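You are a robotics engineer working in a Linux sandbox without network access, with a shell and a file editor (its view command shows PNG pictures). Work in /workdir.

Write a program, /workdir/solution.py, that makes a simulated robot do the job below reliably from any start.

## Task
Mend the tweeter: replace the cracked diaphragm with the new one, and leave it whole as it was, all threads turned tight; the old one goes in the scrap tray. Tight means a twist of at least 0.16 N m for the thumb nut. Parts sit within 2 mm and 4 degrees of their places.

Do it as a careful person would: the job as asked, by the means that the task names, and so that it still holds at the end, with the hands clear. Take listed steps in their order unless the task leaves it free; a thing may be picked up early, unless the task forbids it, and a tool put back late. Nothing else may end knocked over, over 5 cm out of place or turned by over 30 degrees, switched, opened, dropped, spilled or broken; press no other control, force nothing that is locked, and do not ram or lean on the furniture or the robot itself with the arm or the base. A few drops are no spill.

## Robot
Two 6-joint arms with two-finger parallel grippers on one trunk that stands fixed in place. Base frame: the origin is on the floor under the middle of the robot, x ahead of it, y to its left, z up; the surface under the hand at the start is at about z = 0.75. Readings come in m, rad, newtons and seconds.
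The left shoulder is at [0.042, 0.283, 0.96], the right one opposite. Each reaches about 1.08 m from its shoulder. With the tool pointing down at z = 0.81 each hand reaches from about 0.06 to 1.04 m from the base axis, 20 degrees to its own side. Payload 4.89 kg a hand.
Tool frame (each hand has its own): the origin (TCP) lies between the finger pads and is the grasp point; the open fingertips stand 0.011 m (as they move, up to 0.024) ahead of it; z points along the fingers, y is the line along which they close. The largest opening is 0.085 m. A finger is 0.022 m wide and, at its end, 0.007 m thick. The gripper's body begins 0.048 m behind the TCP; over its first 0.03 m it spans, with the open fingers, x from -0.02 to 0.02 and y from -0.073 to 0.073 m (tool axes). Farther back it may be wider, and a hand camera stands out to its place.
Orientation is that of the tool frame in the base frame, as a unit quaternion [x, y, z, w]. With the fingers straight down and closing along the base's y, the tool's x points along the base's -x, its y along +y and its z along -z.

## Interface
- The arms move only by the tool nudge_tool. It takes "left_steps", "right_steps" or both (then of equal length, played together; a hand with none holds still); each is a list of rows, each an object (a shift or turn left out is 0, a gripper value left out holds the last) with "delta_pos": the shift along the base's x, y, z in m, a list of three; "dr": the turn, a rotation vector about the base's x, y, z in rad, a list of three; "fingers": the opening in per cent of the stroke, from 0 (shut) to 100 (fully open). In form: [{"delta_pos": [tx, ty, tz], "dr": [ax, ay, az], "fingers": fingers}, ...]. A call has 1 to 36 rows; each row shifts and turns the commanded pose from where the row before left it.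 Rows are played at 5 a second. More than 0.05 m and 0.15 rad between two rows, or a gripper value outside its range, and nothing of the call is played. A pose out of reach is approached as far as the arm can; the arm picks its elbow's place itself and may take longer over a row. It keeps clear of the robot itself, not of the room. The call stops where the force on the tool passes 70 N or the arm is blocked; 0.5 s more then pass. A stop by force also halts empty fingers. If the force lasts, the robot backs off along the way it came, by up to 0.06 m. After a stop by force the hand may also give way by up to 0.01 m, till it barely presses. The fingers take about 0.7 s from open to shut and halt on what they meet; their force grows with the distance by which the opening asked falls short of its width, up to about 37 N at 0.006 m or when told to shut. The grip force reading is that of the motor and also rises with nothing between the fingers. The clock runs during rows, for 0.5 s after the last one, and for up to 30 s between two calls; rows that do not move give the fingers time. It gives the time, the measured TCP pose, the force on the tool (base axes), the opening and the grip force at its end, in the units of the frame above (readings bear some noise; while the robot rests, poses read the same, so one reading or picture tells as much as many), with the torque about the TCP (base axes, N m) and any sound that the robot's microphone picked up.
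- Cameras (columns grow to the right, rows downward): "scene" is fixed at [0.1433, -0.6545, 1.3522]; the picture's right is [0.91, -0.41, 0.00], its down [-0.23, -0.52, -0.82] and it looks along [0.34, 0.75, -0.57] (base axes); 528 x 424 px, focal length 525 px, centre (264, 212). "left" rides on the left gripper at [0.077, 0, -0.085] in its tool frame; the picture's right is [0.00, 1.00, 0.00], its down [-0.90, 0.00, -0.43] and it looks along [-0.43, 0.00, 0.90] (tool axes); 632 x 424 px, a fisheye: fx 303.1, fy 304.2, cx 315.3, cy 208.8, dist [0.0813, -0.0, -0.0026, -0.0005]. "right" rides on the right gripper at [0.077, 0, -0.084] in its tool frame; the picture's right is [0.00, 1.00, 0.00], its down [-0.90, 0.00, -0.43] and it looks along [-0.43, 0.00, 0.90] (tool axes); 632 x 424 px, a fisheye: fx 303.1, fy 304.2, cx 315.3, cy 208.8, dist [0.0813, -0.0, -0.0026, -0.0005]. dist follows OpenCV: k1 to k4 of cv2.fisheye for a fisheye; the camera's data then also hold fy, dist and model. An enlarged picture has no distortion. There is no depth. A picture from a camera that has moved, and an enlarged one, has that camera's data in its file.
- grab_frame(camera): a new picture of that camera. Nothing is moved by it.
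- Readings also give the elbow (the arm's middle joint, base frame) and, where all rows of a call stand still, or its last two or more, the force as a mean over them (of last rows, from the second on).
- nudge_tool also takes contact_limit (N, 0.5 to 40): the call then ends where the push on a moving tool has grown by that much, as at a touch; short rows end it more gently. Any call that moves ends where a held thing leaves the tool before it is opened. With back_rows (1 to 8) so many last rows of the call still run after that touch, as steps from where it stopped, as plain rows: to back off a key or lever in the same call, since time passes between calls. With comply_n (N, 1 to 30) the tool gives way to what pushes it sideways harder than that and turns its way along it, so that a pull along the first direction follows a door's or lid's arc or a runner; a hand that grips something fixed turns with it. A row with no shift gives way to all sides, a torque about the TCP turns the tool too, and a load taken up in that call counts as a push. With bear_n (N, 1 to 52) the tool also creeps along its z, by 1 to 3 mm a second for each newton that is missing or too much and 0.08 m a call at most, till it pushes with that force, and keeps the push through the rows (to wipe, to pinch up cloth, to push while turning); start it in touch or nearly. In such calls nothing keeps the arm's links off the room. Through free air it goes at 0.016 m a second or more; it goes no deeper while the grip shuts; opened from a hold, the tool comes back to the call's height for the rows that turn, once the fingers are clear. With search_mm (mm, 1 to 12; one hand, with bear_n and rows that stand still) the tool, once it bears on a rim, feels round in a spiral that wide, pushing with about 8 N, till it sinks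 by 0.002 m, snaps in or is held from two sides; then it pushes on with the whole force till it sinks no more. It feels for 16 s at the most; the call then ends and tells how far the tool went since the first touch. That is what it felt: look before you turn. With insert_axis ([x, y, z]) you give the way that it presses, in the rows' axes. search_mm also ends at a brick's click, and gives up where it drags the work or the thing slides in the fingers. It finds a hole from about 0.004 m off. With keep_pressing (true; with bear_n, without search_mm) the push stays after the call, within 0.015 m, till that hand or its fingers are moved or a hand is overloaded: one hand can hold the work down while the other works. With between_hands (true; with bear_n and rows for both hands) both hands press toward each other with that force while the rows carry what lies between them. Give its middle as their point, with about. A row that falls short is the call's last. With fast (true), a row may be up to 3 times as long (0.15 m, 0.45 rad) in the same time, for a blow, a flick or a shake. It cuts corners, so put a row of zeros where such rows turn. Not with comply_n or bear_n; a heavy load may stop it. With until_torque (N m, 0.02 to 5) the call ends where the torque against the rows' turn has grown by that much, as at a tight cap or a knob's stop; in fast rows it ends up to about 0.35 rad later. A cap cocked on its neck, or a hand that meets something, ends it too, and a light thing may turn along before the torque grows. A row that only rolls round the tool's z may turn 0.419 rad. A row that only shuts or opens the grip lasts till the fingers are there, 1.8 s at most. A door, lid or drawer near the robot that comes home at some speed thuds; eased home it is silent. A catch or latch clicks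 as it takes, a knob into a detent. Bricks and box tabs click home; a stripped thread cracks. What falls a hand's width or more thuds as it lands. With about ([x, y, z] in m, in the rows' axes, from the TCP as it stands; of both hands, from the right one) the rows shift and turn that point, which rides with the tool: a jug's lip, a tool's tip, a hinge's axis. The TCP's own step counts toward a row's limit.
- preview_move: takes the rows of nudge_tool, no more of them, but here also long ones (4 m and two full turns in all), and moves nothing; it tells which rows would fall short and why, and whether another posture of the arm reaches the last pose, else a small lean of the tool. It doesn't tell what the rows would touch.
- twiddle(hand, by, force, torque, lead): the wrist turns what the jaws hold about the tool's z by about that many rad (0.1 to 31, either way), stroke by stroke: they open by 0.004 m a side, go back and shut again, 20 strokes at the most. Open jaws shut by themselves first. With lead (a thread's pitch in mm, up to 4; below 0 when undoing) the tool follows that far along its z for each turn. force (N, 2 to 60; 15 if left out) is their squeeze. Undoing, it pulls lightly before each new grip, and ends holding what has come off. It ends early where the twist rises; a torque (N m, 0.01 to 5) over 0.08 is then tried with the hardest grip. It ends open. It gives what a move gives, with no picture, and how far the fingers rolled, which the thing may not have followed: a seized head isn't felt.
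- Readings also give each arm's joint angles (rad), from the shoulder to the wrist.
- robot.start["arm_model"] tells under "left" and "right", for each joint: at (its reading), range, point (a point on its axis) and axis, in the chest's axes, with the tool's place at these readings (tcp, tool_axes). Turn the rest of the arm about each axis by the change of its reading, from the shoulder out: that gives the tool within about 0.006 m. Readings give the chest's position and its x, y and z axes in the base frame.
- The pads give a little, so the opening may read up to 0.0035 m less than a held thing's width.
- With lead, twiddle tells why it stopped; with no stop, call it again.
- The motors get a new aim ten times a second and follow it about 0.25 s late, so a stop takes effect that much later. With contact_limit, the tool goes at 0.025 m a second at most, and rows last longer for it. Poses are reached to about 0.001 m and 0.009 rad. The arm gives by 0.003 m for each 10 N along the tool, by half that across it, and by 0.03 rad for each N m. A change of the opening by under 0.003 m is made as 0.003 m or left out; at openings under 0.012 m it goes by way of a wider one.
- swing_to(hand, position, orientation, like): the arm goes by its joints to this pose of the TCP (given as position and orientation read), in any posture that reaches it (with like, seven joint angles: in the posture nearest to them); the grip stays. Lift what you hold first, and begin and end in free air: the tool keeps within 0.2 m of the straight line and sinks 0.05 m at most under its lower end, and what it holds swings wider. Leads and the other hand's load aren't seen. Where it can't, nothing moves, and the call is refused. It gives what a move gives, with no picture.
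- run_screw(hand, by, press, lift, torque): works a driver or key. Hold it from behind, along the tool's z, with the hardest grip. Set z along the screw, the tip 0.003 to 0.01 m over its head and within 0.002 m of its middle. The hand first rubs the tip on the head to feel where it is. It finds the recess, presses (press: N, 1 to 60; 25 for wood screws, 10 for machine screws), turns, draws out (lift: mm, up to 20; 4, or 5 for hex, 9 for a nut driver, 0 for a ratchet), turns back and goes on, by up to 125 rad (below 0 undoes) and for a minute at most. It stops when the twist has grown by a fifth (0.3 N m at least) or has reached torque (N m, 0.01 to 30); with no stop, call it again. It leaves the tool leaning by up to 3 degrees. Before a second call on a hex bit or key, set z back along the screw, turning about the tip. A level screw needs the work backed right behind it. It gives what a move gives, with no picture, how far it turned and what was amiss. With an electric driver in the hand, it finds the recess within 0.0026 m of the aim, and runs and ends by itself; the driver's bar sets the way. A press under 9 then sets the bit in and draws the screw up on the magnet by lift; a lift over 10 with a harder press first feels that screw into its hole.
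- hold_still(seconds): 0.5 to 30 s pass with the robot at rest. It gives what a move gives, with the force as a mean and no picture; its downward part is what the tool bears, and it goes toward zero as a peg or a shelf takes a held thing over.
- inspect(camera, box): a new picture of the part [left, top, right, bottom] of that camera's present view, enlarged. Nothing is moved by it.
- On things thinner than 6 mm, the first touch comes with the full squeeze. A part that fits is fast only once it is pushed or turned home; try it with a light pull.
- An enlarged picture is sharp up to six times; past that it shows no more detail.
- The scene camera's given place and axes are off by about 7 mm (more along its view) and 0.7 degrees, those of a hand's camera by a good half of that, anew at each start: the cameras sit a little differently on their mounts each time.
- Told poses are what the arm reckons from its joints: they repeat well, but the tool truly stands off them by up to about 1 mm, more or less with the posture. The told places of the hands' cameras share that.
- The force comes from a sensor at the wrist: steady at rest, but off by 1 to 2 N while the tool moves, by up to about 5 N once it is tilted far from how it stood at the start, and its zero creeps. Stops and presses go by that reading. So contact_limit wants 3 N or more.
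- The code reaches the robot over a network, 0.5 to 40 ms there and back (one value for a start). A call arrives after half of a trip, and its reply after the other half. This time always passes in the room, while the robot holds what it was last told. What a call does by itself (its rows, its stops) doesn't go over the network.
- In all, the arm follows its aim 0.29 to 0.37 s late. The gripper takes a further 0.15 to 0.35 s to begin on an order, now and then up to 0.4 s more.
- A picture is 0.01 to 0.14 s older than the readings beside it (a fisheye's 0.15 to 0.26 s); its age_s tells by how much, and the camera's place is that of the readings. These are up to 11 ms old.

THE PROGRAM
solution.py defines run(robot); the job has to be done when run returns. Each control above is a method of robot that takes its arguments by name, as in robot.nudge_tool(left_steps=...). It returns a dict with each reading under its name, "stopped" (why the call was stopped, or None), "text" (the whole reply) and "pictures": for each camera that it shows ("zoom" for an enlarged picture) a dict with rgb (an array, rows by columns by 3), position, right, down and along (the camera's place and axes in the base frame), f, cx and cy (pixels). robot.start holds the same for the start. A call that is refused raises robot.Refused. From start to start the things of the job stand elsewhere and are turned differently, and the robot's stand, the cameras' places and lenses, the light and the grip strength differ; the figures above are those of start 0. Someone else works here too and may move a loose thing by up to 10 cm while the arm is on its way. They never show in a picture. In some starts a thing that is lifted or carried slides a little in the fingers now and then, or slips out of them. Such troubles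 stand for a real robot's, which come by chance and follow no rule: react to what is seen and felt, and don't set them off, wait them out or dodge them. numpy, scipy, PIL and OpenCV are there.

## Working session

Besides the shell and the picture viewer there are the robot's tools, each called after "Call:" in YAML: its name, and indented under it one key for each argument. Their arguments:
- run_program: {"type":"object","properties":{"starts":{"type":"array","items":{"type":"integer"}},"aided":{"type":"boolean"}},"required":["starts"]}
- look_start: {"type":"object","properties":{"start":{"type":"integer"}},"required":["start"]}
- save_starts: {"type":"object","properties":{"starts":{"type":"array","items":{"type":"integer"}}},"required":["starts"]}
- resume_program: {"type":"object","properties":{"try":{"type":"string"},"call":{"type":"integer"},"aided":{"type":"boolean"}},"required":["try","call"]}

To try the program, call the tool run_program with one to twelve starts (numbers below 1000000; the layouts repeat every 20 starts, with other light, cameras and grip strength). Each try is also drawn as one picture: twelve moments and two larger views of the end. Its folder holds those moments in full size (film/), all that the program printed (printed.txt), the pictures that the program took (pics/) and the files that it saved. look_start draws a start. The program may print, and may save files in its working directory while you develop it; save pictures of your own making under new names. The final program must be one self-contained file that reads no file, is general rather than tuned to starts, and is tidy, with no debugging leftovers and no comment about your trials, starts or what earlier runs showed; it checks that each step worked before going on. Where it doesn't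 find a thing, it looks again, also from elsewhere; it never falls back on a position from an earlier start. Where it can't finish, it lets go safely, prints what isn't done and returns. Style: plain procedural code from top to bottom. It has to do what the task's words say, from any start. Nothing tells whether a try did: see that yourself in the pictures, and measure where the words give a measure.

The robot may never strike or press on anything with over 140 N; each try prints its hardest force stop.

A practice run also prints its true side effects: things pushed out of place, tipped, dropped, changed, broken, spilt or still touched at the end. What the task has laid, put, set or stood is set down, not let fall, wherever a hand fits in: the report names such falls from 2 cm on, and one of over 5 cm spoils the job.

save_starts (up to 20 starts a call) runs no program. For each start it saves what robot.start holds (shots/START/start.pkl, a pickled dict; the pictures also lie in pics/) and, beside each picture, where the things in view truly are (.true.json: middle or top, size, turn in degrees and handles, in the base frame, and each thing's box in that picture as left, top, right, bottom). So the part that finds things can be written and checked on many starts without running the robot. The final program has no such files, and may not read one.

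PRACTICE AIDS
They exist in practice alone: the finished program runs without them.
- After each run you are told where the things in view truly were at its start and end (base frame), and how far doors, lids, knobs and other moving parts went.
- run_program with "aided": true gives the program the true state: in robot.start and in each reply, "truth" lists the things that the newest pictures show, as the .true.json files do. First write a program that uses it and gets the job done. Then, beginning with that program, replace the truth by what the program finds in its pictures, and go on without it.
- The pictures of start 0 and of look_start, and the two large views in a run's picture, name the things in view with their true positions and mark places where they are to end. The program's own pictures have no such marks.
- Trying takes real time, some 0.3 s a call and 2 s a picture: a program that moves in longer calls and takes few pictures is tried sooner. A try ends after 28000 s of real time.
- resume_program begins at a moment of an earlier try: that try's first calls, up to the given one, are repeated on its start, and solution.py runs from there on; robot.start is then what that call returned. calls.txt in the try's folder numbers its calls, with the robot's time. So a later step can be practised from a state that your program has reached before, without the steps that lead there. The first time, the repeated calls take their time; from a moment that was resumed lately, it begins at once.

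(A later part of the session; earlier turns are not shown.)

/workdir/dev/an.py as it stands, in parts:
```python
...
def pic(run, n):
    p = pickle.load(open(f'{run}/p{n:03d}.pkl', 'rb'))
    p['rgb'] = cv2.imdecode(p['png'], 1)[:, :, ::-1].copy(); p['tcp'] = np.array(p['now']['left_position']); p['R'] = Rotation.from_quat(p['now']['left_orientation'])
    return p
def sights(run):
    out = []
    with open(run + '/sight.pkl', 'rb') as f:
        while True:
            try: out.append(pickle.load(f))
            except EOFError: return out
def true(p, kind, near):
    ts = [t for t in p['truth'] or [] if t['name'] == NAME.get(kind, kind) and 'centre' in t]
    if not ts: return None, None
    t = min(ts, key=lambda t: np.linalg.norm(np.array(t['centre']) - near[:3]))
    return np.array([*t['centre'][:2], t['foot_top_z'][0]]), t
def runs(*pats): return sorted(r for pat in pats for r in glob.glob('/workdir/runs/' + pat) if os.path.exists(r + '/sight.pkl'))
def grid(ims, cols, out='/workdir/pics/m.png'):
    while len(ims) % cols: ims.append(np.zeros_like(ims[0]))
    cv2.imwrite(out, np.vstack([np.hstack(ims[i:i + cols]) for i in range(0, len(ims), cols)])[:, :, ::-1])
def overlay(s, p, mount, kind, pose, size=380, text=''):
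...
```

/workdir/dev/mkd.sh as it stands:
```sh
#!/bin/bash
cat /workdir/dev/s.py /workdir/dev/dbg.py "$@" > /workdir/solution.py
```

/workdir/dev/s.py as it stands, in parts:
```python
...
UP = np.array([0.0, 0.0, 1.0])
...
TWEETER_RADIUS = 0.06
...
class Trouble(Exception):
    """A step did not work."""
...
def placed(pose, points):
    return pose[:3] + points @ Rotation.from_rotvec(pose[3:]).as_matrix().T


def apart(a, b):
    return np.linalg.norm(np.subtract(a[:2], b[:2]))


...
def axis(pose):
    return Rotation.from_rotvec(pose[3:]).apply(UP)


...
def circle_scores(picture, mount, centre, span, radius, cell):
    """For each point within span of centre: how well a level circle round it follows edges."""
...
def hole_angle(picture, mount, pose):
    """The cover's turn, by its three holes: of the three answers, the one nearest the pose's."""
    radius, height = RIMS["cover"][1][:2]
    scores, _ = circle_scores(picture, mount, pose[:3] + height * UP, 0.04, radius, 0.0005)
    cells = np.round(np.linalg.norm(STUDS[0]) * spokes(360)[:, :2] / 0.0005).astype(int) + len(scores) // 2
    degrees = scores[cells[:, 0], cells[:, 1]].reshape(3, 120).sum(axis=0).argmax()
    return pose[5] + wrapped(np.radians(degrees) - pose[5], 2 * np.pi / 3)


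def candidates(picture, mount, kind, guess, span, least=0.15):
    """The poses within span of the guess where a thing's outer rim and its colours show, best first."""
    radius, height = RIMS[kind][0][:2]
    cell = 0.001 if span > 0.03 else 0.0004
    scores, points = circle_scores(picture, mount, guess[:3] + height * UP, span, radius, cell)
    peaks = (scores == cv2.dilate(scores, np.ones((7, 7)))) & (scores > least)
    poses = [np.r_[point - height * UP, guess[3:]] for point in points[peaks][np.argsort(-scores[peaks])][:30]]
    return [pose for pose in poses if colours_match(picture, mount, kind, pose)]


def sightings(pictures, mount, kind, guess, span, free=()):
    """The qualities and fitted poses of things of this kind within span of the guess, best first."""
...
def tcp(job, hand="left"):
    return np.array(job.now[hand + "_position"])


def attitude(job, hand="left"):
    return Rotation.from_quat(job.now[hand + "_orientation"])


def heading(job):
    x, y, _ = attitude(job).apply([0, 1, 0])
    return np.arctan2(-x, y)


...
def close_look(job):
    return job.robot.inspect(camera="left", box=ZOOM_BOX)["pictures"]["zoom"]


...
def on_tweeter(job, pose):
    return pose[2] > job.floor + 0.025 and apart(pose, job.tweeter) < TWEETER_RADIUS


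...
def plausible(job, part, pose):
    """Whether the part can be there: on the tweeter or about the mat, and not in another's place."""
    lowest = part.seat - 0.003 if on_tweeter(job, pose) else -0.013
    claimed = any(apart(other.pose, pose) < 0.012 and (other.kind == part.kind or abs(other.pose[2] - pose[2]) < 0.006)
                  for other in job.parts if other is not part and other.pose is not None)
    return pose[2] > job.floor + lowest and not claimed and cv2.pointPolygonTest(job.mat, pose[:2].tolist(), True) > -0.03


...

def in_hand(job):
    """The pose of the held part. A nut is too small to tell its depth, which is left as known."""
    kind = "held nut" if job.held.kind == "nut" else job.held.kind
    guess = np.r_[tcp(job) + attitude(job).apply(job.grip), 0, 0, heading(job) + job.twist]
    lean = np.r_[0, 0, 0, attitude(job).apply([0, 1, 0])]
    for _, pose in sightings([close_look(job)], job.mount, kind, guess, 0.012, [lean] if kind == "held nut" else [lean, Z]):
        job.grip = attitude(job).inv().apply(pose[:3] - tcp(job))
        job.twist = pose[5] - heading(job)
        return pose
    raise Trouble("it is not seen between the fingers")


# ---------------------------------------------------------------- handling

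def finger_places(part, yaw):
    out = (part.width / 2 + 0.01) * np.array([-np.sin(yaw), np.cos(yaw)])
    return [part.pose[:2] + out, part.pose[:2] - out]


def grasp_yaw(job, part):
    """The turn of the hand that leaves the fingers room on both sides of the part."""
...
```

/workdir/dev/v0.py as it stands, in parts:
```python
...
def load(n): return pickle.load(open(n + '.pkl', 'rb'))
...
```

```bash
cd /workdir; awk '/FORCED cover put_on/{f=1} f' runs/026_start80/log.txt | grep -v "align" | cut -c1-235 | head -32; echo; grep -c "find_tray" runs/025*/log.txt | tr '\n' ' '; awk '/FORCED new diaphragm/{f=1} f' runs/026_start86/log.txt | awk '/== put_on .*ring/{f=1} f' | grep -v align | cut -c1-235 | head -34 | tail -14
```

```text
FORCED cover put_on/insert row 6 of 31 tcp [ 0.0011 -0.0025  0.1223]
  put_on/insert          t=775.8 d=[0. 0. 0.] w=[0 0 0] [23.6]  -> p=[0.4432 0.0263 0.8818] q6=0.501 F=[-0.6, -1.0, 0.6] Tz=0.02 gap=0.0279 g=18.8  
  put_on/insert          t=776.8 d=[0. 0. 4.] w=[0. 0. 0.]   -> p=[0.443  0.0265 0.8854] q6=0.503 F=[-1.0, 0.4, -0.7] Tz=-0.01 gap=0.0279 g=18.6  
TROUBLE in put_on/insert it does not go into its place
  withdraw               t=778.9 d=[ 0.  0. 34.] w=[0. 0. 0.] [31.6] [15] -> p=[0.4433 0.0264 0.92  ] q6=0.501 F=[-1.0, -0.3, 0.3] Tz=0.01 gap=0.0319 g=0.0  
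  withdraw               t=779.9 d=[0. 0. 0.] w=[0 0 0]  [0.5] -> p=[0.4434 0.0264 0.92  ] q6=0.501 F=[-0.9, -0.1, 0.2] Tz=0.01 gap=0.0319 g=0.0  
FORCED cover withdraw row 4 of 7 tcp [ 0.0011 -0.0023  0.1606]
  withdraw               t=780.9 d=[0. 0. 0.] w=[0 0 0] [23.6]  -> p=[0.4434 0.0264 0.92  ] q6=0.501 F=[-1.2, 0.0, 0.0] Tz=0.0 gap=0.0232 g=0.1  
TROUBLE in withdraw it slipped out of the fingers
  withdraw               t=782.1 d=[0. 0. 0.] w=[0 0 0] [31.2]  -> p=[0.4434 0.0264 0.92  ] q6=0.501 F=[-1.1, -0.1, 0.4] Tz=0.0 gap=0.0313 g=0.1  
  search                 t=783.2 d=[ 0.   0.  49.4] w=[0. 0. 0.]   -> p=[0.4434 0.0265 0.9692] q6=0.501 F=[-1.0, 0.0, -0.3] Tz=0.01 gap=0.0313 g=0.0  
  search                 t=784.6 d=[ 0.  -0.1  0.2] w=[0.024 0.164 0.074]   -> p=[0.4431 0.0264 0.9697] q6=0.555 F=[-0.2, -0.4, 0.0] Tz=0.01 gap=0.0313 g=0.2  
   pic 79 grab_frame
   see cover pic 79 0.54s  | q=0.43 [0.4386 0.0283 0.7594] [  0.    0.  -37.8] col=[29.67  0.09] err=[ -8.4   2.3 -54.6] yaw=2.0 tilt=0
  search/look_from_both_sides t=786.1 d=[ -4.5 -33.1   0. ] w=[-0.004  0.    -0.002]   -> p=[ 0.4386 -0.0069  0.9699] q6=0.611 F=[-0.5, 0.4, -0.1] Tz=0.02 gap=0.0313 g=0.0  
  search/look_from_both_sides t=787.5 d=[  0.    0.2 -40.5] w=[ 0.     0.002 -0.002]   -> p=[ 0.4389 -0.0062  0.9288] q6=0.609 F=[0.2, -0.2, 0.5] Tz=0.01 gap=0.0313 g=0.1  
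   pic 80 inspect
  search/look_from_both_sides t=789.0 d=[-0.3 69.5  0.6] w=[ 0.006  0.004 -0.004]   -> p=[0.4382 0.0628 0.9294] q6=0.489 F=[-0.5, -0.8, -0.3] Tz=0.01 gap=0.0313 g=0.1  
   pic 81 inspect
   see cover pic 80 0.41s  | q=0.43 [0.4408 0.0253 0.7687] [ 1.6  7.6 17.8] col=[39.96  0.09] err=[ -6.2  -0.7 -45.3] yaw=2.0 tilt=0
  search/look_from_both_sides t=790.9 d=[  4.  -69.1   0. ] w=[ 0.002 -0.004  0.006]   -> p=[ 0.4424 -0.0064  0.9292] q6=0.609 F=[-0.1, 0.3, 0.0] Tz=0.01 gap=0.0313 g=0.1  
   pic 82 inspect
  search/look_from_both_sides t=792.3 d=[-0.2 70.1  0.2] w=[-0.008  0.    -0.002]   -> p=[0.4422 0.0639 0.93  ] q6=0.492 F=[-0.6, -0.7, -0.4] Tz=0.01 gap=0.0313 g=0.0  
   pic 83 inspect
   see cover pic 82 0.63s  NONE truth [([0.447, 0.026, 0.838], 0)]
   see cover pic 82 0.53s  | q=0.72 [0.4473 0.025  0.8123] [-0.1 -0.8 48.2] col=[35.9   0.09] err=[ 0.3 -1.  -1.7] yaw=2.0 tilt=0
   see cover pic 82 0.52s  | q=0.75 [0.4465 0.0251 0.8131] [ 0.2 -0.   1.4] col=[30.06  0.08] err=[-0.5 -0.9 -0.9] yaw=2.0 tilt=0
   see cover pic 82 0.53s  NONE truth [([0.447, 0.026, 0.838], 0)]
   see cover pic 82 0.47s  NONE truth [([0.447, 0.026, 0.838], 0)]
   see cover pic 82 0.33s  NONE truth [([0.447, 0.026, 0.838], 0)]
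  search                 t=796.8 d=[ 0.   0.  99.4] w=[0. 0. 0.]   -> p=[0.4418 0.0639 1.0293] q6=0.492 F=[-0.3, -0.4, -0.4] Tz=0.0 gap=0.0313 g=0.1  
  search                 t=798.5 d=[ 0.4 84.8  0.1] w=[ 0.004  0.002 -0.002]   -> p=[0.4426 0.149  1.0292] q6=0.321 F=[-0.3, -0.5, 0.3] Tz=0.01 gap=0.0313 g=0.0  

runs/025_start76/log.txt:4 runs/025_start77/log.txt:4 runs/025_start78/log.txt:4 runs/025_start79/log.txt:4 runs/025_start80/log.txt:4 runs/025_start81/log.txt:4 runs/025_start82/log.txt:4 runs/025_start83/log.txt:4 runs/025_start84/log.txt:4 runs/025_start85/log.txt:4 runs/025_start86/log.txt:4 runs/025_start87/log.txt:4    see ring pic 51 0.14s  | q=0.67 [0.3414 0.1795 0.8694] [  0.    4.3 -71.9] col=[3.26 0.85] err=[-0.6 -0.5  1.4] yaw=19.0 tilt=179
  insert/hold_over       t=573.3 d=[-1.   0.3  0. ] w=[-0.001 -0.076  0.   ]   -> p=[0.3419 0.1797 0.8917] q6=0.34 F=[0.2, 0.4, 0.8] Tz=-0.01 gap=0.0493 g=17.3  
  put_on/insert          t=576.6 d=[  0.    0.  -50.3] w=[0. 0. 0.]  [4] -> p=[0.3414 0.1796 0.841 ] q6=0.34 F=[-0.4, -0.8, 0.5] Tz=0.02 gap=0.0493 g=18.2  
  insert/hold_over       t=577.6 d=[0. 0. 0.] w=[0. 0. 0.]   -> p=[0.3415 0.1796 0.8411] q6=0.34 F=[0.1, -0.3, 0.8] Tz=0.01 gap=0.0493 g=17.9  
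   pic 52 inspect
   see ring pic 52 0.14s  | q=0.59 [0.3447 0.1795 0.8173] [ -0.   -1.7 -71.9] col=[3.67 0.86] err=[ 2.7 -0.5  1.3] yaw=19.0 tilt=176
  insert/hold_over       t=578.6 d=[-2.6  0.3  0. ] w=[0. 0. 0.]   -> p=[0.3394 0.1803 0.8411] q6=0.342 F=[-0.4, 0.4, -0.3] Tz=-0.01 gap=0.0493 g=17.7  
  put_on/insert          t=583.1 d=[  0.    0.  -15.7] w=[0. 0. 0.]  [4] -> p=[0.3388 0.1801 0.8331] q6=0.342 F=[-0.6, 0.3, 0.9] Tz=-0.01 gap=0.0493 g=17.3 STOP stopped in row 11 (left hand): the force on the tool changed by as much as
  put_on/insert          t=584.1 d=[0. 0. 4.] w=[0. 0. 0.]   -> p=[0.3389 0.1797 0.8375] q6=0.342 F=[0.0, -0.2, 0.3] Tz=0.0 gap=0.0493 g=17.6  
  insert/hold_over       t=585.1 d=[0. 0. 0.] w=[0. 0. 0.]   -> p=[0.3389 0.1797 0.8374] q6=0.342 F=[-0.5, -0.3, 0.5] Tz=0.01 gap=0.0493 g=17.1  
   pic 53 inspect
   see ring pic 53 0.38s  | q=0.58 [0.3397 0.1794 0.8078] [ -0.2 -22.7 -71.8] col=[9.04 0.67] err=[-0.3 -0.6 -4.2] yaw=18.0 tilt=177
  insert/hold_over       t=586.4 d=[2.4 0.3 0. ] w=[0. 0. 0.]   -> p=[0.3407 0.1801 0.8372] q6=0.34 F=[-0.6, 0.0, 0.8] Tz=0.0 gap=0.0493 g=17.5  
  put_on/insert          t=591.6 d=[ 0.   0.  -5.5] w=[0. 0. 0.]  [4] -> p=[0.3408 0.1802 0.8324] q6=0.34 F=[0.9, 0.8, 3.2] Tz=-0.01 gap=0.0493 g=17.2  
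```

```bash
cd /workdir; awk '/== put_on .*cover/{f=1} f' runs/026_start80/log.txt | grep -v "align" | cut -c1-250 | head -72
```

```text
== put_on ['cover'] t 662.0
   preview [0.4808 0.1734] every row is in reach
  put_on/look_from_above t=662.9 d=[  0.2 -35.1   0. ] w=[0.    0.002 0.002]   -> p=[0.4424 0.0285 0.9293] q6=0.55 F=[-0.4, -0.5, -0.1] Tz=0.01 gap=0.0527 g=0.1  
  put_on/look_from_above t=664.2 d=[-0.1  0.  -9.9] w=[-0.004  0.     0.002]   -> p=[0.4425 0.0288 0.9193] q6=0.553 F=[-0.1, -0.6, 0.1] Tz=0.02 gap=0.0527 g=0.1  
   pic 67 inspect
   see magnet pic 67 0.25s  | q=0.73 [0.4423 0.029  0.7594] [0.  0.  0.2] col=[43.92  0.15] err=[ 0.3 -0.  -0.6] yaw=0.0 tilt=0
  reach_for/look_from_above t=666.3 d=[ 41.3 144.6   0.1] w=[ 0.006 -0.004 -0.008]   -> p=[0.4838 0.1735 0.9193] q6=0.248 F=[-0.2, -1.5, -0.2] Tz=0.01 gap=0.0527 g=0.1  
   pic 68 inspect
   see cover pic 68 0.10s  | q=0.88 [0.4843 0.1732 0.7594] [ 0.  0. -0.] col=[46.33  0.1 ] err=[ 0.3 -0.8 -0.6] yaw=0.0 tilt=0
   preview [0.4813 0.1732] every row is in reach
  reach_for/release      t=667.7 d=[0. 0. 0.] w=[0 0 0] [38.6]  -> p=[0.4838 0.1734 0.9193] q6=0.248 F=[-0.1, -1.3, 0.0] Tz=0.01 gap=0.0387 g=0.2  
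  fetch/reach_for        t=668.5 d=[ 0.5 -0.2  0.1] w=[0.    0.002 0.002]   -> p=[0.4846 0.1728 0.9196] q6=0.25 F=[-0.2, -1.2, 0.3] Tz=0.02 gap=0.0387 g=0.1  
  fetch/reach_for        t=673.1 d=[  0.    0.  -96.7] w=[0. 0. 0.]  [5] -> p=[0.4847 0.1731 0.823 ] q6=0.25 F=[0.0, -0.5, 0.5] Tz=0.01 gap=0.0387 g=0.0  
  fetch/squeeze          t=674.4 d=[0. 0. 0.] w=[0 0 0] [23.6]  -> p=[0.4846 0.1732 0.823 ] q6=0.25 F=[-0.1, -0.5, 0.8] Tz=0.03 gap=0.0279 g=19.6  
  insert/carry           t=675.8 d=[  0.   0. 108.] w=[0. 0. 0.]   -> p=[0.4844 0.1725 0.9222] q6=0.25 F=[-0.3, -0.6, -0.1] Tz=-0.01 gap=0.0232 g=0.1 STOP stopped in row 5 (left hand): the held thing left the tool; the commanded pose is now the measu
TROUBLE in put_on/insert/carry it slipped out of the fingers
  withdraw               t=677.1 d=[0. 0. 0.] w=[0 0 0] [31.2]  -> p=[0.4845 0.1725 0.9223] q6=0.25 F=[0.0, -0.6, -0.4] Tz=-0.01 gap=0.0313 g=0.1  
  search                 t=678.1 d=[ 0.   0.  47.1] w=[0. 0. 0.]   -> p=[0.4841 0.1725 0.9691] q6=0.25 F=[-0.6, -0.1, -0.5] Tz=0.0 gap=0.0313 g=0.1  
  search                 t=679.4 d=[0.3 0.  0.3] w=[0.002 0.008 0.002]   -> p=[0.4841 0.1725 0.9694] q6=0.251 F=[-0.3, -0.1, -0.6] Tz=0.01 gap=0.0313 g=0.1  
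   pic 69 grab_frame
   see cover pic 69 0.72s  | q=0.68 [0.483  0.1722 0.7594] [ 0.   0.  -0.9] col=[32.54  0.11] err=[-0.  -0.8 -0.6] yaw=0.0 tilt=0
  search/look_from_both_sides t=681.0 d=[ -1.1 -35.3   0. ] w=[-0.004 -0.002  0.002]   -> p=[0.483  0.1365 0.9694] q6=0.321 F=[-0.4, -0.3, -0.3] Tz=0.01 gap=0.0313 g=0.1  
  search/look_from_both_sides t=682.4 d=[  0.    0.7 -40. ] w=[0.004 0.    0.002]   -> p=[0.483  0.1379 0.9297] q6=0.326 F=[0.0, -0.4, 0.6] Tz=0.02 gap=0.0313 g=0.2  
   pic 70 inspect
  search/look_from_both_sides t=683.9 d=[ 0.  69.3 -0.3] w=[ 0.    -0.002 -0.006]   -> p=[0.4834 0.2073 0.9294] q6=0.176 F=[-0.2, -0.6, -0.3] Tz=0.01 gap=0.0313 g=0.1  
   pic 71 inspect
   see cover pic 70 0.19s  | q=0.85 [0.4829 0.173  0.7599] [ 0.4  0.7 -0.2] col=[46.31  0.1 ] err=[-0.1 -0.  -0.1] yaw=0.0 tilt=0
SEARCH cover [ 0.041  0.144  0.     0.     0.    -0.004] [(array([0.041, 0.144, 0.025]), 0)] pic 71
== put_on ['cover'] t 683.9
   preview [0.4799 0.173 ] every row is in reach
  put_on/look_from_above t=685.7 d=[ -41.1 -178.3    0. ] w=[ 0.    -0.002  0.004]   -> p=[0.4425 0.0287 0.9296] q6=0.56 F=[-0.1, -0.5, 0.0] Tz=0.0 gap=0.0313 g=0.1  
  put_on/look_from_above t=687.0 d=[ -0.2   0.3 -10.2] w=[-0.008  0.006 -0.008]   -> p=[0.4422 0.0297 0.9192] q6=0.541 F=[-0.4, -0.1, 0.5] Tz=0.02 gap=0.0313 g=0.1  
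   pic 72 inspect
   see magnet pic 72 0.32s  | q=0.72 [0.4422 0.0287 0.7594] [0.  0.  0.2] col=[43.93  0.16] err=[ 0.2 -0.3 -0.6] yaw=0.0 tilt=0
  reach_for/look_from_above t=689.2 d=[ 40.7 143.3   0.2] w=[0.006 0.    0.006]   -> p=[0.4827 0.1724 0.9192] q6=0.257 F=[-0.5, -0.7, -0.5] Tz=0.02 gap=0.0313 g=0.2  
   pic 73 inspect
   see cover pic 73 0.09s  | q=0.84 [0.4833 0.1725 0.7594] [ 0.   0.  -0.3] col=[37.44  0.1 ] err=[ 0.3 -0.5 -0.6] yaw=0.0 tilt=0
   preview [0.4803 0.1725] every row is in reach
  reach_for/release      t=690.5 d=[0. 0. 0.] w=[0 0 0] [38.6]  -> p=[0.4827 0.1723 0.9192] q6=0.257 F=[-0.5, -0.9, -0.4] Tz=0.02 gap=0.0384 g=0.1  
  fetch/reach_for        t=691.4 d=[0.6 0.2 0.2] w=[ 0.    -0.002 -0.008]   -> p=[0.4827 0.1723 0.9192] q6=0.248 F=[-0.3, -1.1, -0.4] Tz=0.01 gap=0.0384 g=0.1  
  fetch/reach_for        t=696.0 d=[  0.    0.  -96.3] w=[0. 0. 0.]  [5] -> p=[0.4833 0.1728 0.823 ] q6=0.246 F=[-0.6, -0.5, -0.2] Tz=0.02 gap=0.0384 g=0.1  
  fetch/squeeze          t=697.5 d=[0. 0. 0.] w=[0 0 0] [23.6]  -> p=[0.4833 0.1729 0.8229] q6=0.246 F=[-0.1, -0.8, 0.0] Tz=-0.02 gap=0.0279 g=19.6  
  insert/carry           t=699.1 d=[  0.   0. 108.] w=[0. 0. 0.]   -> p=[0.4831 0.173  0.9315] q6=0.246 F=[-0.3, -0.6, -1.8] Tz=0.0 gap=0.0279 g=19.7  
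  insert/carry           t=700.6 d=[ -40.9 -144.3   -0.6] w=[ 0.    -0.004  0.009]   -> p=[0.4421 0.0282 0.9303] q6=0.546 F=[-0.1, -0.3, -1.6] Tz=0.01 gap=0.0279 g=19.4  
  insert/hold_over       t=701.7 d=[0. 0. 0.] w=[0. 0. 0.]   -> p=[0.4422 0.0285 0.9307] q6=0.553 F=[0.1, 0.0, -1.5] Tz=0.01 gap=0.0279 g=19.5  
   pic 74 inspect
   see cover pic 74 0.09s  | q=0.75 [0.4424 0.0278 0.8673] [ 0.  -0.3  0.2] col=[43.74  0.11] err=[ 0.4 -0.2  0.3] yaw=0.0 tilt=0
  insert/hold_over       t=702.7 d=[-0.1  1.   0. ] w=[0. 0. 0.]   -> p=[0.4427 0.0293 0.9307] q6=0.553 F=[-0.2, -0.6, -1.5] Tz=0.01 gap=0.0279 g=19.5  
  put_on/insert          t=705.7 d=[  0.    0.  -45.4] w=[0. 0. 0.]  [4] -> p=[0.4425 0.0295 0.8853] q6=0.553 F=[0.1, -0.9, -1.1] Tz=0.02 gap=0.0279 g=19.0  
  insert/hold_over       t=706.8 d=[0. 0. 0.] w=[0. 0. 0.]   -> p=[0.4425 0.0295 0.8855] q6=0.553 F=[0.2, -0.8, -1.3] Tz=0.03 gap=0.0279 g=18.6  
   pic 75 inspect
   see cover pic 75 0.18s  | q=0.57 [0.436  0.0314 0.8236] [-0.   3.3  0.7] col=[33.68  0.1 ] err=[-7.   2.4  6.6] yaw=5.0 tilt=0
  insert/hold_over       t=707.8 d=[ 2.6 -2.7  0.3] w=[ 0.    -0.058 -0.008]   -> p=[0.4448 0.0265 0.8859] q6=0.557 F=[-0.3, -0.1, -1.0] Tz=0.02 gap=0.0279 g=19.2  
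  put_on/insert          t=712.2 d=[  0.   0. -32.] w=[0. 0. 0.]  [4] -> p=[0.4453 0.0265 0.8821] q6=0.557 F=[-0.4, -0.7, 0.8] Tz=0.02 gap=0.0279 g=19.5 STOP stopped in row 7 (left hand): the force on the tool changed by as much as was asked; the com
  put_on/insert          t=713.2 d=[0. 0. 4.] w=[0. 0. 0.]   -> p=[0.4447 0.0267 0.8859] q6=0.557 F=[-0.5, -0.7, -1.4] Tz=0.0 gap=0.0279 g=19.0  
  insert/hold_over       t=714.3 d=[0. 0. 0.] w=[0. 0. 0.]   -> p=[0.4448 0.0267 0.8859] q6=0.557 F=[-0.5, -0.6, -1.6] Tz=0.0 gap=0.0279 g=18.9  
   pic 76 inspect
   see cover pic 76 0.12s  | q=0.43 [0.4402 0.0237 0.8227] [  0.    3.2 -37.8] col=[46.48  0.09] err=[-5.8 -3.3  4.7] yaw=4.0 tilt=0
  insert/hold_over       t=716.1 d=[-4.   6.1  0.1] w=[-0.    -0.055  0.664]   -> p=[0.4411 0.0331 0.8856] q6=1.241 F=[-1.1, -0.5, -1.1] Tz=0.01 gap=0.0279 g=18.7  
  put_on/insert          t=720.5 d=[  0.    0.  -31.8] w=[0. 0. 0.]  [4] -> p=[0.4404 0.0327 0.8824] q6=1.241 F=[-0.6, -0.6, 0.8] Tz=0.02 gap=0.0279 g=19.1 STOP stopped in row 7 (left hand): the force on the tool changed by as much as was asked; the 
  put_on/insert          t=721.6 d=[0. 0. 4.] w=[0. 0. 0.]   -> p=[0.4403 0.033  0.8866] q6=1.241 F=[-0.9, -0.7, -1.4] Tz=0.0 gap=0.0279 g=18.8  
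  insert/hold_over       t=722.6 d=[0. 0. 0.] w=[0. 0. 0.]   -> p=[0.4403 0.033  0.8865] q6=1.241 F=[-0.9, -0.5, -1.5] Tz=0.0 gap=0.0279 g=18.9  
   pic 77 inspect
   see cover pic 77 0.14s  | q=0.54 [0.4381 0.032  0.8232] [-0.9  1.2 38.7] col=[43.77  0.08] err=[-4.9 -2.   6.2] yaw=42.0 tilt=2
  insert/hold_over       t=724.5 d=[ 4.2 -4.9  0. ] w=[ 0.     0.    -0.672]   -> p=[0.4451 0.0279 0.887 ] q6=0.555 F=[-0.8, 0.2, -1.4] Tz=0.0 gap=0.0279 g=18.4  
  put_on/insert          t=729.0 d=[  0.    0.  -31.6] w=[0. 0. 0.]  [4] -> p=[0.4458 0.0286 0.8822] q6=0.553 F=[-0.9, -0.4, 1.1] Tz=0.01 gap=0.0279 g=18.6 STOP stopped in row 8 (left hand): the force on the tool changed by as much as was asked; the 
  put_on/insert          t=730.1 d=[0. 0. 4.] w=[0. 0. 0.]   -> p=[0.4457 0.0287 0.8863] q6=0.553 F=[-0.7, -0.4, -1.1] Tz=0.0 gap=0.0279 g=19.3  
  put_on/insert          t=734.4 d=[  0.    0.  -31.2] w=[0. 0. 0.]  [4] -> p=[0.4451 0.0291 0.882 ] q6=0.553 F=[-0.9, -0.3, 1.0] Tz=0.01 gap=0.0279 g=18.9 STOP stopped in row 6 (left hand): the force on the tool changed by as much as was asked; the 
  put_on/insert          t=735.4 d=[0. 0. 4.] w=[0. 0. 0.]   -> p=[0.4449 0.0292 0.8859] q6=0.553 F=[-0.5, -0.3, -1.2] Tz=0.01 gap=0.0279 g=18.6  
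  put_on/insert          t=742.6 d=[  0.    0.  -31.2] w=[0. 0. 0.]  [4] -> p=[0.4437 0.0287 0.8818] q6=0.555 F=[-0.5, -0.4, 1.0] Tz=0.01 gap=0.0279 g=19.3 STOP stopped in row 8 (left hand): the force on the tool changed by as much as was asked; the 
  put_on/insert          t=743.6 d=[0. 0. 4.] w=[0. 0. 0.]   -> p=[0.4434 0.0288 0.8856] q6=0.555 F=[-0.2, 0.0, -1.5] Tz=0.01 gap=0.0279 g=18.7  
  put_on/insert          t=746.3 d=[  0.    0.  -30.8] w=[0. 0. 0.]  [4] -> p=[0.4446 0.027  0.8822] q6=0.557 F=[-0.4, -0.1, 0.7] Tz=0.01 gap=0.0279 g=19.1 STOP stopped in row 7 (left hand): the force on the tool changed by as much as was asked; the 
```

```bash
cd /workdir/dev; cat > t_slide.py <<'EOF'
from an import *
import s
rows=[]
for run in runs('01[4-9]*','02*'):
    for g in sights(run):
        if g['stack'][-1]!='in_hand' or g['n'] is None: continue
        if not os.path.exists(f"{run}/p{g['n']:03d}.pkl"): continue
        p=pickle.load(open(f"{run}/p{g['n']:03d}.pkl",'rb'))
        t,tt=true(p,g['kind'],g['guess'])
        if t is None: continue
        R=Rotation.from_quat(p['now']['left_orientation'])
        d=(t-g['guess'][:3])*1e3
        e=(g['out'][0][1][:3]-t)*1e3 if g['out'] else None
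        rows.append((run,g['n'],g['kind'],d,e,tt))
        if (np.linalg.norm(d[:2])>2.5 or abs(d[2])>2.5 or tt['tilt']>5) : print(run[-11:],g['n'],g['kind'][:8],g['stack'][-3],'true-guess',d.round(1),'tilt',tt['tilt'],'err',None if e is None else e.round(1), g['out'] and round(g['out'][0][0],2))
print(len(rows))
pickle.dump(rows,open('/tmp/inhand.pkl','wb'))
EOF
python t_slide.py | cut -c1-150
```

```text
015_start23 36 new diap insert true-guess [-0.8  1.1  2.7] tilt 1 err [ 0.6 -1.  -2. ] 0.98
015_start23 43 ring insert true-guess [-1.4 -0.   2.5] tilt 0 err [ 1.4 -0.1 -2.3] 0.86
015_start23 58 pad insert true-guess [-2.2  0.1  2.7] tilt 1 err [ 1.7 -0.1 -2.1] 0.9
015_start23 62 pad set_down true-guess [-2.3  0.9  3.5] tilt 1 err [ 1.9 -0.5 -2.9] 0.96
015_start23 69 pad insert true-guess [-1.3  0.1  3.1] tilt 1 err [ 1.1 -0.2 -2.9] 0.92
015_start23 77 pad insert true-guess [-1.3  0.8  4. ] tilt 0 err [ 1.3 -0.8 -3.5] 0.88
015_start23 93 pad insert true-guess [-1.8  0.3  2.7] tilt 0 err [ 1.4 -0.2 -2.6] 0.93
015_start23 101 pad insert true-guess [-2.4  0.   3.2] tilt 0 err [ 2.  -0.2 -2.9] 0.89
016_start23 56 cover insert true-guess [ 2.4  1.2 -3.3] tilt 4 err [ 1.  -0.6  3.5] 0.7
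019_start26 48 ring insert true-guess [-0.1  0.5 -2.4] tilt 6 err [ 0.8 -0.4  2.9] 0.77
019_start29 62 cover insert true-guess [ 2.5 -0.4 -5.3] tilt 5 err [0.9 0.4 5. ] 0.6
019_start31 60 cover insert true-guess [ 0.   0.5 -3.9] tilt 1 err [-0.1 -1.1  0.5] 0.68
019_start38 38 new diap insert true-guess [ 1.3 -0.9 -2.3] tilt 6 err [-1.7  0.8  2.5] 0.96
019_start38 40 new diap insert true-guess [ 1.8  0.2 -2.2] tilt 6 err [-1.9  0.1  2.7] 0.84
019_start38 42 new diap set_down true-guess [ 2.3 -1.1 -4.6] tilt 10 err [-2.7  0.6  4.7] 0.87
022_start46 61 held nut insert true-guess [-1.6  0.9 -1.3] tilt 8 err [ 2.9 -0.8  1.3] 0.64
022_start46 62 held nut insert true-guess [-1.9  0.9 -1.8] tilt 12 err [ 1.6 -0.6  1.8] 0.56
022_start46 63 held nut insert true-guess [-1.9  0.2 -2.2] tilt 12 err [ 1.  -0.3  2.2] 0.55
022_start46 64 held nut insert true-guess [-1.3  0.1 -3.4] tilt 12 err [ 1.  -0.3  3.4] 0.65
022_start46 66 held nut set_down true-guess [-4.3 -0.2 -1.1] tilt 1 err [-2.1  0.4  1.1] 0.55
022_start46 85 held nut insert true-guess [-1.6  0.6 -2.4] tilt 11 err [ 2.  -0.2  2.4] 0.75
022_start46 86 held nut insert true-guess [-2.1 -0.3 -1.2] tilt 11 err [2.1 0.  1.2] 0.57
022_start46 87 held nut insert true-guess [-1.5  0.4 -1.5] tilt 11 err [8.4 0.8 1.5] 0.58
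022_start49 45 ring insert true-guess [-0.4  0.7 -2.3] tilt 6 err [-0.1 -0.9  2.7] 0.76
025_start80 57 cover insert true-guess [ 2.5  1.  -5.3] tilt 6 err [-0.9 -0.8  4.3] 0.51
025_start84 20 held nut set_down true-guess [ 0.5 -0.2 -3.1] tilt 0 err [-2.8  0.8  3.1] 0.64
026_start76 53 new diap insert true-guess [-0.3 -0.1 -3.2] tilt 7 err [ 4.7 -1.  -0.8] 0.64
026_start76 84 ring insert true-guess [ -4.8   0.4 -12.9] tilt 45 err [11.5  2.7 11. ] 0.52
026_start80 14 held nut set_down true-guess [-0.  -0.1 -2.5] tilt 0 err [-3.3  0.5  2.5] 0.7
026_start80 75 cover insert true-guess [ 0.3  0.2 -5.1] tilt 0 err [-7.   2.4  6.6] 0.57
026_start80 76 cover insert true-guess [ 4.2 -1.5 -5.7] tilt 0 err [-5.8 -3.3  4.7] 0.43
026_start80 77 cover insert true-guess [ 1.4  5.  -6.2] tilt 2 err [-4.9 -2.   6.2] 0.54
026_start80 78 cover insert true-guess [ 4.6 -1.6 -5.9] tilt 1 err [-5.9  1.3  5.7] 0.55
026_start86 51 ring insert true-guess [-0.1  0.5 -0. ] tilt 179 err [-0.6 -0.5  1.4] 0.67
026_start86 52 ring insert true-guess [-0.2  0.6 -2.7] tilt 176 err [ 2.7 -0.5  1.3] 0.59
026_start86 53 ring insert true-guess [-2.1  0.4 -1.6] tilt 177 err [-0.3 -0.6 -4.2] 0.58
026_start86 60 ring insert true-guess [ 1.6 -0.3 -1.1] tilt 180 err [-0.8  0.   1.3] 0.58
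026_start86 61 ring insert true-guess [-0.4  0.4 -2.9] tilt 177 err [ 2.6 -0.1  0.7] 0.65
026_start86 68 ring insert true-guess [ 0.2  0.4 -0.8] tilt 179 err [-0.1 -0.4  1.3] 0.62
026_start86 69 ring insert true-guess [-0.5 -0.1 -2.3] tilt 177 err [ 3.1 -0.1  0.2] 0.65
026_start86 76 ring insert true-guess [-3.6  0.4 -1.6] tilt 179 err [-0.4 -0.5  1.1] 0.58
026_start86 77 ring insert true-guess [ 0.5 -0.3 -2.8] tilt 176 err [-1.4  0.1  3.9] 0.59
026_start86 78 ring insert true-guess [ 0.6 -0.2 -2.5] tilt 179 err [-6.   0.2 -0.2] 0.66
026_start86 79 ring insert true-guess [ 6.1 -0.1  0.5] tilt 179 err [-1.5 -0.2  2.6] 0.59
026_start86 80 ring insert true-guess [ 1.9 -0.  -2.5] tilt 179 err [-6.2  0.4 -1. ] 0.64
026_start86 87 ring insert true-guess [ 1.6  1.1 -4.2] tilt 173 err [ 4.3 -0.6  0.1] 0.52
1115
```

```bash
cd /workdir/dev; cat > t_ih.py <<'EOF'
from an import *
import s
ims=[]
for run,n in (('026_start80',75),('026_start80',76),('025_start80',57),('019_start29',62)):
    run='/workdir/runs/'+run
    g=[g for g in sights(run) if g['n']==n][0]
    p=pic(run,n); t,tt=true(p,'cover',g['guess'])
    best=[]
    for dz in (0.004,0,-0.002,-0.004,-0.006,-0.008):
        out=s.sightings([p],g['mount'],'cover',g['guess']+dz*s.Z,0.012,g['free'])
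        print(run[-11:],n,dz,[(round(q,2),((pose[:3]-t)*1e3).round(1),np.degrees(pose[3:]).round(1)) for q,pose in out],tt['yaw']+90,tt['tilt'])
        best+=out
    q,pose=max(best,key=lambda x:x[0])
    ims+= [s and overlay(s,p,g['mount'],'cover',g['out'][0][1],400,'used'),overlay(s,p,g['mount'],'cover',pose,400,'best')]
grid(ims,4)
EOF
python t_ih.py
```

```text
026_start80 75 0.004 [(np.float64(0.49), array([-8.6,  3.2,  8.6]), array([-0. ,  3.5,  7.3]))] 5.0 0
026_start80 75 0 [(np.float64(0.55), array([-6.1,  2. ,  5.6]), array([-0. ,  2.6,  1.4]))] 5.0 0
026_start80 75 -0.002 [(np.float64(0.71), array([-0.8, -0.3, -0.2]), array([ 0. , -0.1,  4.6]))] 5.0 0
026_start80 75 -0.004 [(np.float64(0.67), array([-0.8, -0.3, -0.2]), array([ 0. , -0.1,  4.6]))] 5.0 0
026_start80 75 -0.006 [(np.float64(0.68), array([-0.7, -0.3, -0.3]), array([ 0. , -0.2,  4.5]))] 5.0 0
026_start80 75 -0.008 [(np.float64(0.69), array([-0.7, -0.3, -0.3]), array([ 0. , -0.2,  4.5]))] 5.0 0
026_start80 76 0.004 [] 4.0 0
026_start80 76 0 [] 4.0 0
026_start80 76 -0.002 [(np.float64(0.46), array([-3.5, -2.4,  2.4]), array([  0. ,   1.9, -37.9]))] 4.0 0
026_start80 76 -0.004 [(np.float64(0.73), array([-0.7, -0.9, -0.4]), array([0. , 0.3, 4.1]))] 4.0 0
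026_start80 76 -0.006 [(np.float64(0.7), array([-0.3, -1.1, -0.7]), array([0. , 0.1, 4.2]))] 4.0 0
026_start80 76 -0.008 [(np.float64(0.71), array([-0.3, -1.1, -0.7]), array([0. , 0.2, 4.2]))] 4.0 0
025_start80 57 0.004 [(np.float64(0.62), array([-0.9,  0.2,  8.1]), array([ 0. , -3.4, -0.9]))] 0.0 6
025_start80 57 0 [(np.float64(0.53), array([-0.6, -0.8,  4.6]), array([ 0. , -2.5,  0.3]))] 0.0 6
025_start80 57 -0.002 [(np.float64(0.49), array([-2.1, -0.8,  3.4]), array([ 0. , -0.4, -0.6]))] 0.0 6
025_start80 57 -0.004 [(np.float64(0.49), array([-2.7, -0.7,  3. ]), array([-0. ,  0.5, -0.3]))] 0.0 6
025_start80 57 -0.006 [(np.float64(0.48), array([-4.4, -0.7,  2. ]), array([-0. ,  2.6,  0.5]))] 0.0 6
025_start80 57 -0.008 [(np.float64(0.51), array([-5.5, -0.7,  1. ]), array([-0. ,  4.2,  1.6]))] 0.0 6
019_start29 62 0.004 [(np.float64(0.63), array([1.5, 0.7, 6.2]), array([-0. , -4.9, -0.8]))] 0.0 5
019_start29 62 0 [(np.float64(0.72), array([2.3, 0.3, 5.2]), array([-0. , -5.7,  0.8]))] 0.0 5
019_start29 62 -0.002 [(np.float64(0.49), array([4.6, 0.1, 4.2]), array([-0. , -0.3, -0.2]))] 0.0 5
019_start29 62 -0.004 [(np.float64(0.49), array([-2.2,  0.5,  2.6]), array([0. , 0.6, 0.2]))] 0.0 5
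019_start29 62 -0.006 [(np.float64(0.48), array([-2.9,  0.5,  0.8]), array([ 0. ,  1.8, -2.7]))] 0.0 5
019_start29 62 -0.008 [] 0.0 5
```

View /workdir/pics/m.png

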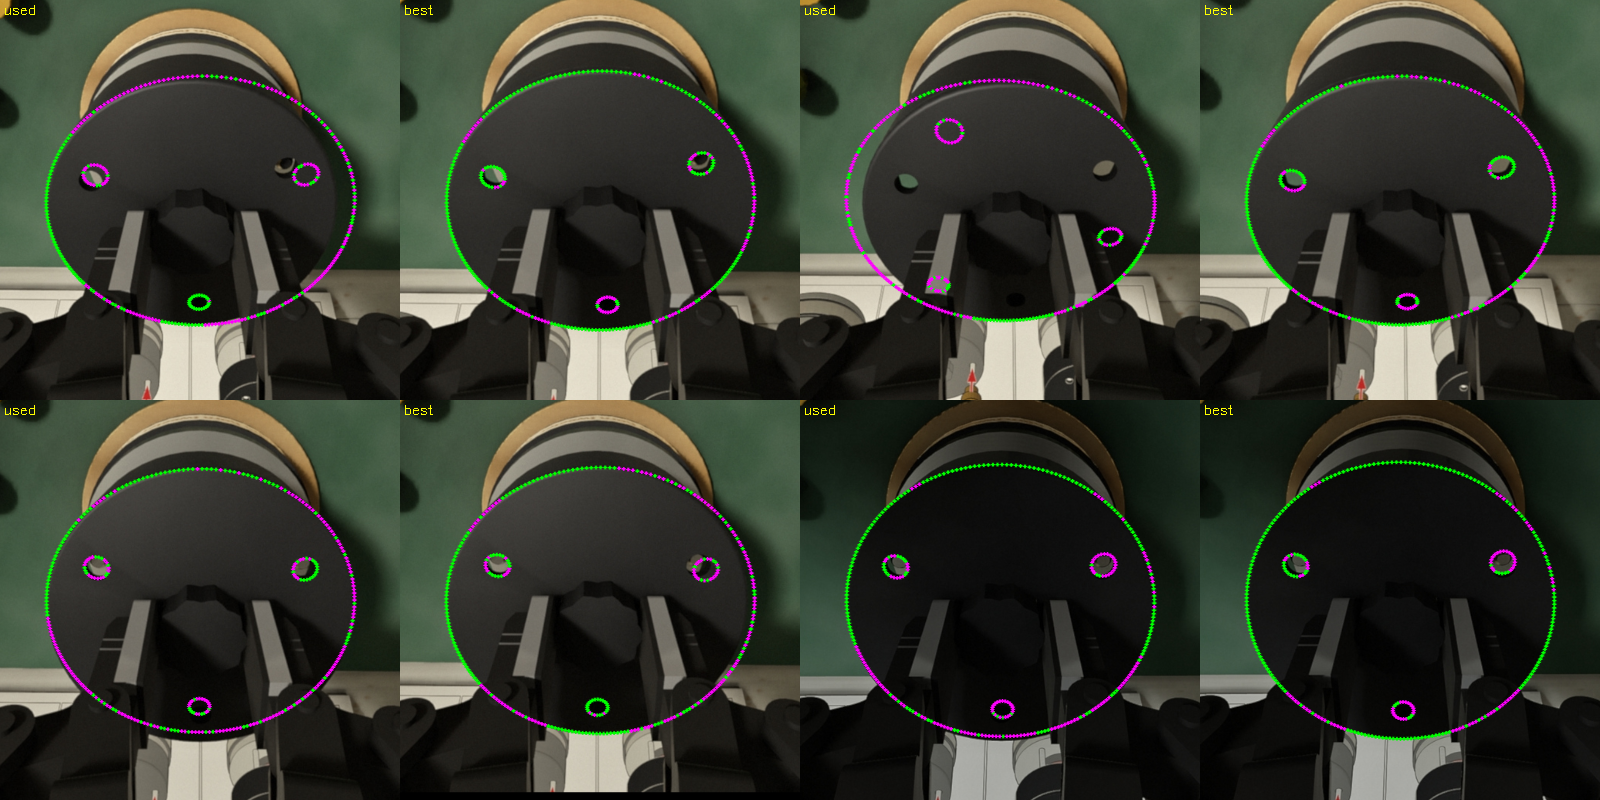

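```bash
cd /workdir; cp dev/s.py dev/s_v3.py; python - <<'EOF'
s=open('dev/s.py').read()
def rep(a,b):
    global s
    assert s.count(a)==1,(s.count(a),a)
    s=s.replace(a,b)
rep('''    scores, points = circle_scores(picture, mount, guess[:3] + height * UP, span, radius, cell)
    peaks = (scores == cv2.dilate(scores, np.ones((7, 7)))) & (scores > least)
    poses = [np.r_[point - height * UP, guess[3:]] for point in points[peaks][np.argsort(-scores[peaks])][:30]]
''','''    scores, points = circle_scores(picture, mount, placed(guess, height * UP), span, radius, cell)
    peaks = (scores == cv2.dilate(scores, np.ones((7, 7)))) & (scores > least)
    poses = [np.r_[point - height * axis(guess), guess[3:]] for point in points[peaks][np.argsort(-scores[peaks])][:30]]
''')
rep('''circle_scores(picture, mount, pose[:3] + height * UP, 0.04, radius, 0.0005)''','''circle_scores(picture, mount, placed(pose, height * UP), 0.04, radius, 0.0005)''')
old=s[s.index('def in_hand('):s.index('# ---------------------------------------------------------------- handling')]
rep(old,'''def in_hand(job):
    """The pose of the held part, which may have sunk or tipped between the fingers."""
    picture = close_look(job)
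    kind = "held nut" if job.held.kind == "nut" else job.held.kind
    guess = np.r_[tcp(job) + attitude(job).apply(job.grip), 0, 0, heading(job) + job.twist if kind == "cover" else 0]
    lean = np.r_[0, 0, 0, attitude(job).apply([0, 1, 0])]
    # A nut is too small to show its depth, which is left as known.
    free, sags = ([lean], [0]) if kind == "held nut" else ([lean, Z], [0, 0.004, 0.008])
    found = []
    for sag, tip in product(sags, (0, 0.09, -0.09)):
        found += sightings([picture], job.mount, kind, guess - sag * Z + tip * lean, 0.012, free)
    if not found:
        raise Trouble("it is not seen between the fingers")
    _, pose = max(found, key=lambda sighting: sighting[0])
    job.grip = attitude(job).inv().apply(pose[:3] - tcp(job))
    job.twist = pose[5] - heading(job)
    return pose


''')
rep('''    lowest = part.seat - 0.003 if on_tweeter(job, pose) else -0.013
    claimed = any(apart(other.pose, pose) < 0.012 and (other.kind == part.kind or abs(other.pose[2] - pose[2]) < 0.006)
                  for other in job.parts if other is not part and other.pose is not None)
''','''    lowest = part.seat - 0.003 if apart(pose, job.tweeter) < TWEETER_RADIUS else -0.013
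    alike = [other for other in job.parts
             if other is not part and other.pose is not None and abs(other.radius - part.radius) < 0.005]
    claimed = any(apart(other.pose, pose) < 0.012 and (other.kind == part.kind or abs(other.pose[2] - pose[2]) < 0.006)
                  for other in alike)
''')
open('dev/s.py','w').write(s)
EOF
cd dev; cat > t_ih2.py <<'EOF'
from an import *
import s, time, sys
from itertools import product
rows=pickle.load(open('/tmp/inhand.pkl','rb'))
rows=[r for r in rows if r[5]['tilt']<30 and '015_start23' not in r[0]]
part=int(sys.argv[1]); rows=rows[part::2]
H={'cover':0.0245,'held nut':0.0105,'pad':0.0063,'ring':0.007,'new diaphragm':0.0085,'cracked diaphragm':0.0085}
out=[];cache={}
for run,n,kind,d,e,tt in rows:
    if run not in cache: cache={run:sights(run)}
    g=[g for g in cache[run] if g['n']==n][0]
    if kind not in s.RIMS: continue
    p=pic(run,n); guess=g['guess'].copy()
    if kind!='cover': guess[5]=0
    lean=g['free'][0]; t0=time.time(); found=[]
    for sag,tip in product([0] if kind=='held nut' else [0,0.004,0.008],(0,0.09,-0.09)):
        found+=[(q,pose,sag,tip) for q,pose in s.sightings([p],g['mount'],kind,guess-sag*s.Z+tip*lean,0.012,g['free'])]
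    out.append((run,n,kind,tt,g['stack'][-3],[(q,(s.placed(pose,H[kind]*s.UP)-tt['centre'])*1e3,np.degrees(pose[3:]),sag,tip) for q,pose,sag,tip in found],time.time()-t0))
pickle.dump(out,open(f'/tmp/ih2_{part}.pkl','wb'))
EOF
export OMP_NUM_THREADS=1; (timeout 570 python t_ih2.py 0 & timeout 570 python t_ih2.py 1 ; wait); ls -la /tmp/ih2*
```

```text
Traceback (most recent call last):
  File "/workdir/dev/t_ih2.py", line 18, in <module>
    out.append((run,n,kind,tt,g['stack'][-3],[(q,(s.placed(pose,H[kind]*s.UP)-tt['centre'])*1e3,np.degrees(pose[3:]),sag,tip) for q,pose,sag,tip in found],time.time()-t0))
                              ~~~~~~~~~~^^^^
IndexError: list index out of range
Traceback (most recent call last):
  File "/workdir/dev/t_ih2.py", line 18, in <module>
    out.append((run,n,kind,tt,g['stack'][-3],[(q,(s.placed(pose,H[kind]*s.UP)-tt['centre'])*1e3,np.degrees(pose[3:]),sag,tip) for q,pose,sag,tip in found],time.time()-t0))
                              ~~~~~~~~~~^^^^
IndexError: list index out of range
ls: cannot access '/tmp/ih2*': No such file or directory
```

```bash
cd /workdir/dev; sed -i "s/g\['stack'\]\[-3\]/'\/'.join(g['stack'])/" t_ih2.py; export OMP_NUM_THREADS=1; time (timeout 570 python t_ih2.py 0 & timeout 570 python t_ih2.py 1 ; wait); ls -la /tmp/ih2*
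```

```text
-rw-r--r-- 1 agent agent 636583 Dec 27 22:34 /tmp/ih2_0.pkl
-rw-r--r-- 1 agent agent 640062 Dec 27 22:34 /tmp/ih2_1.pkl
real	7m2.811s
user	13m46.852s
sys	0m4.206s
```

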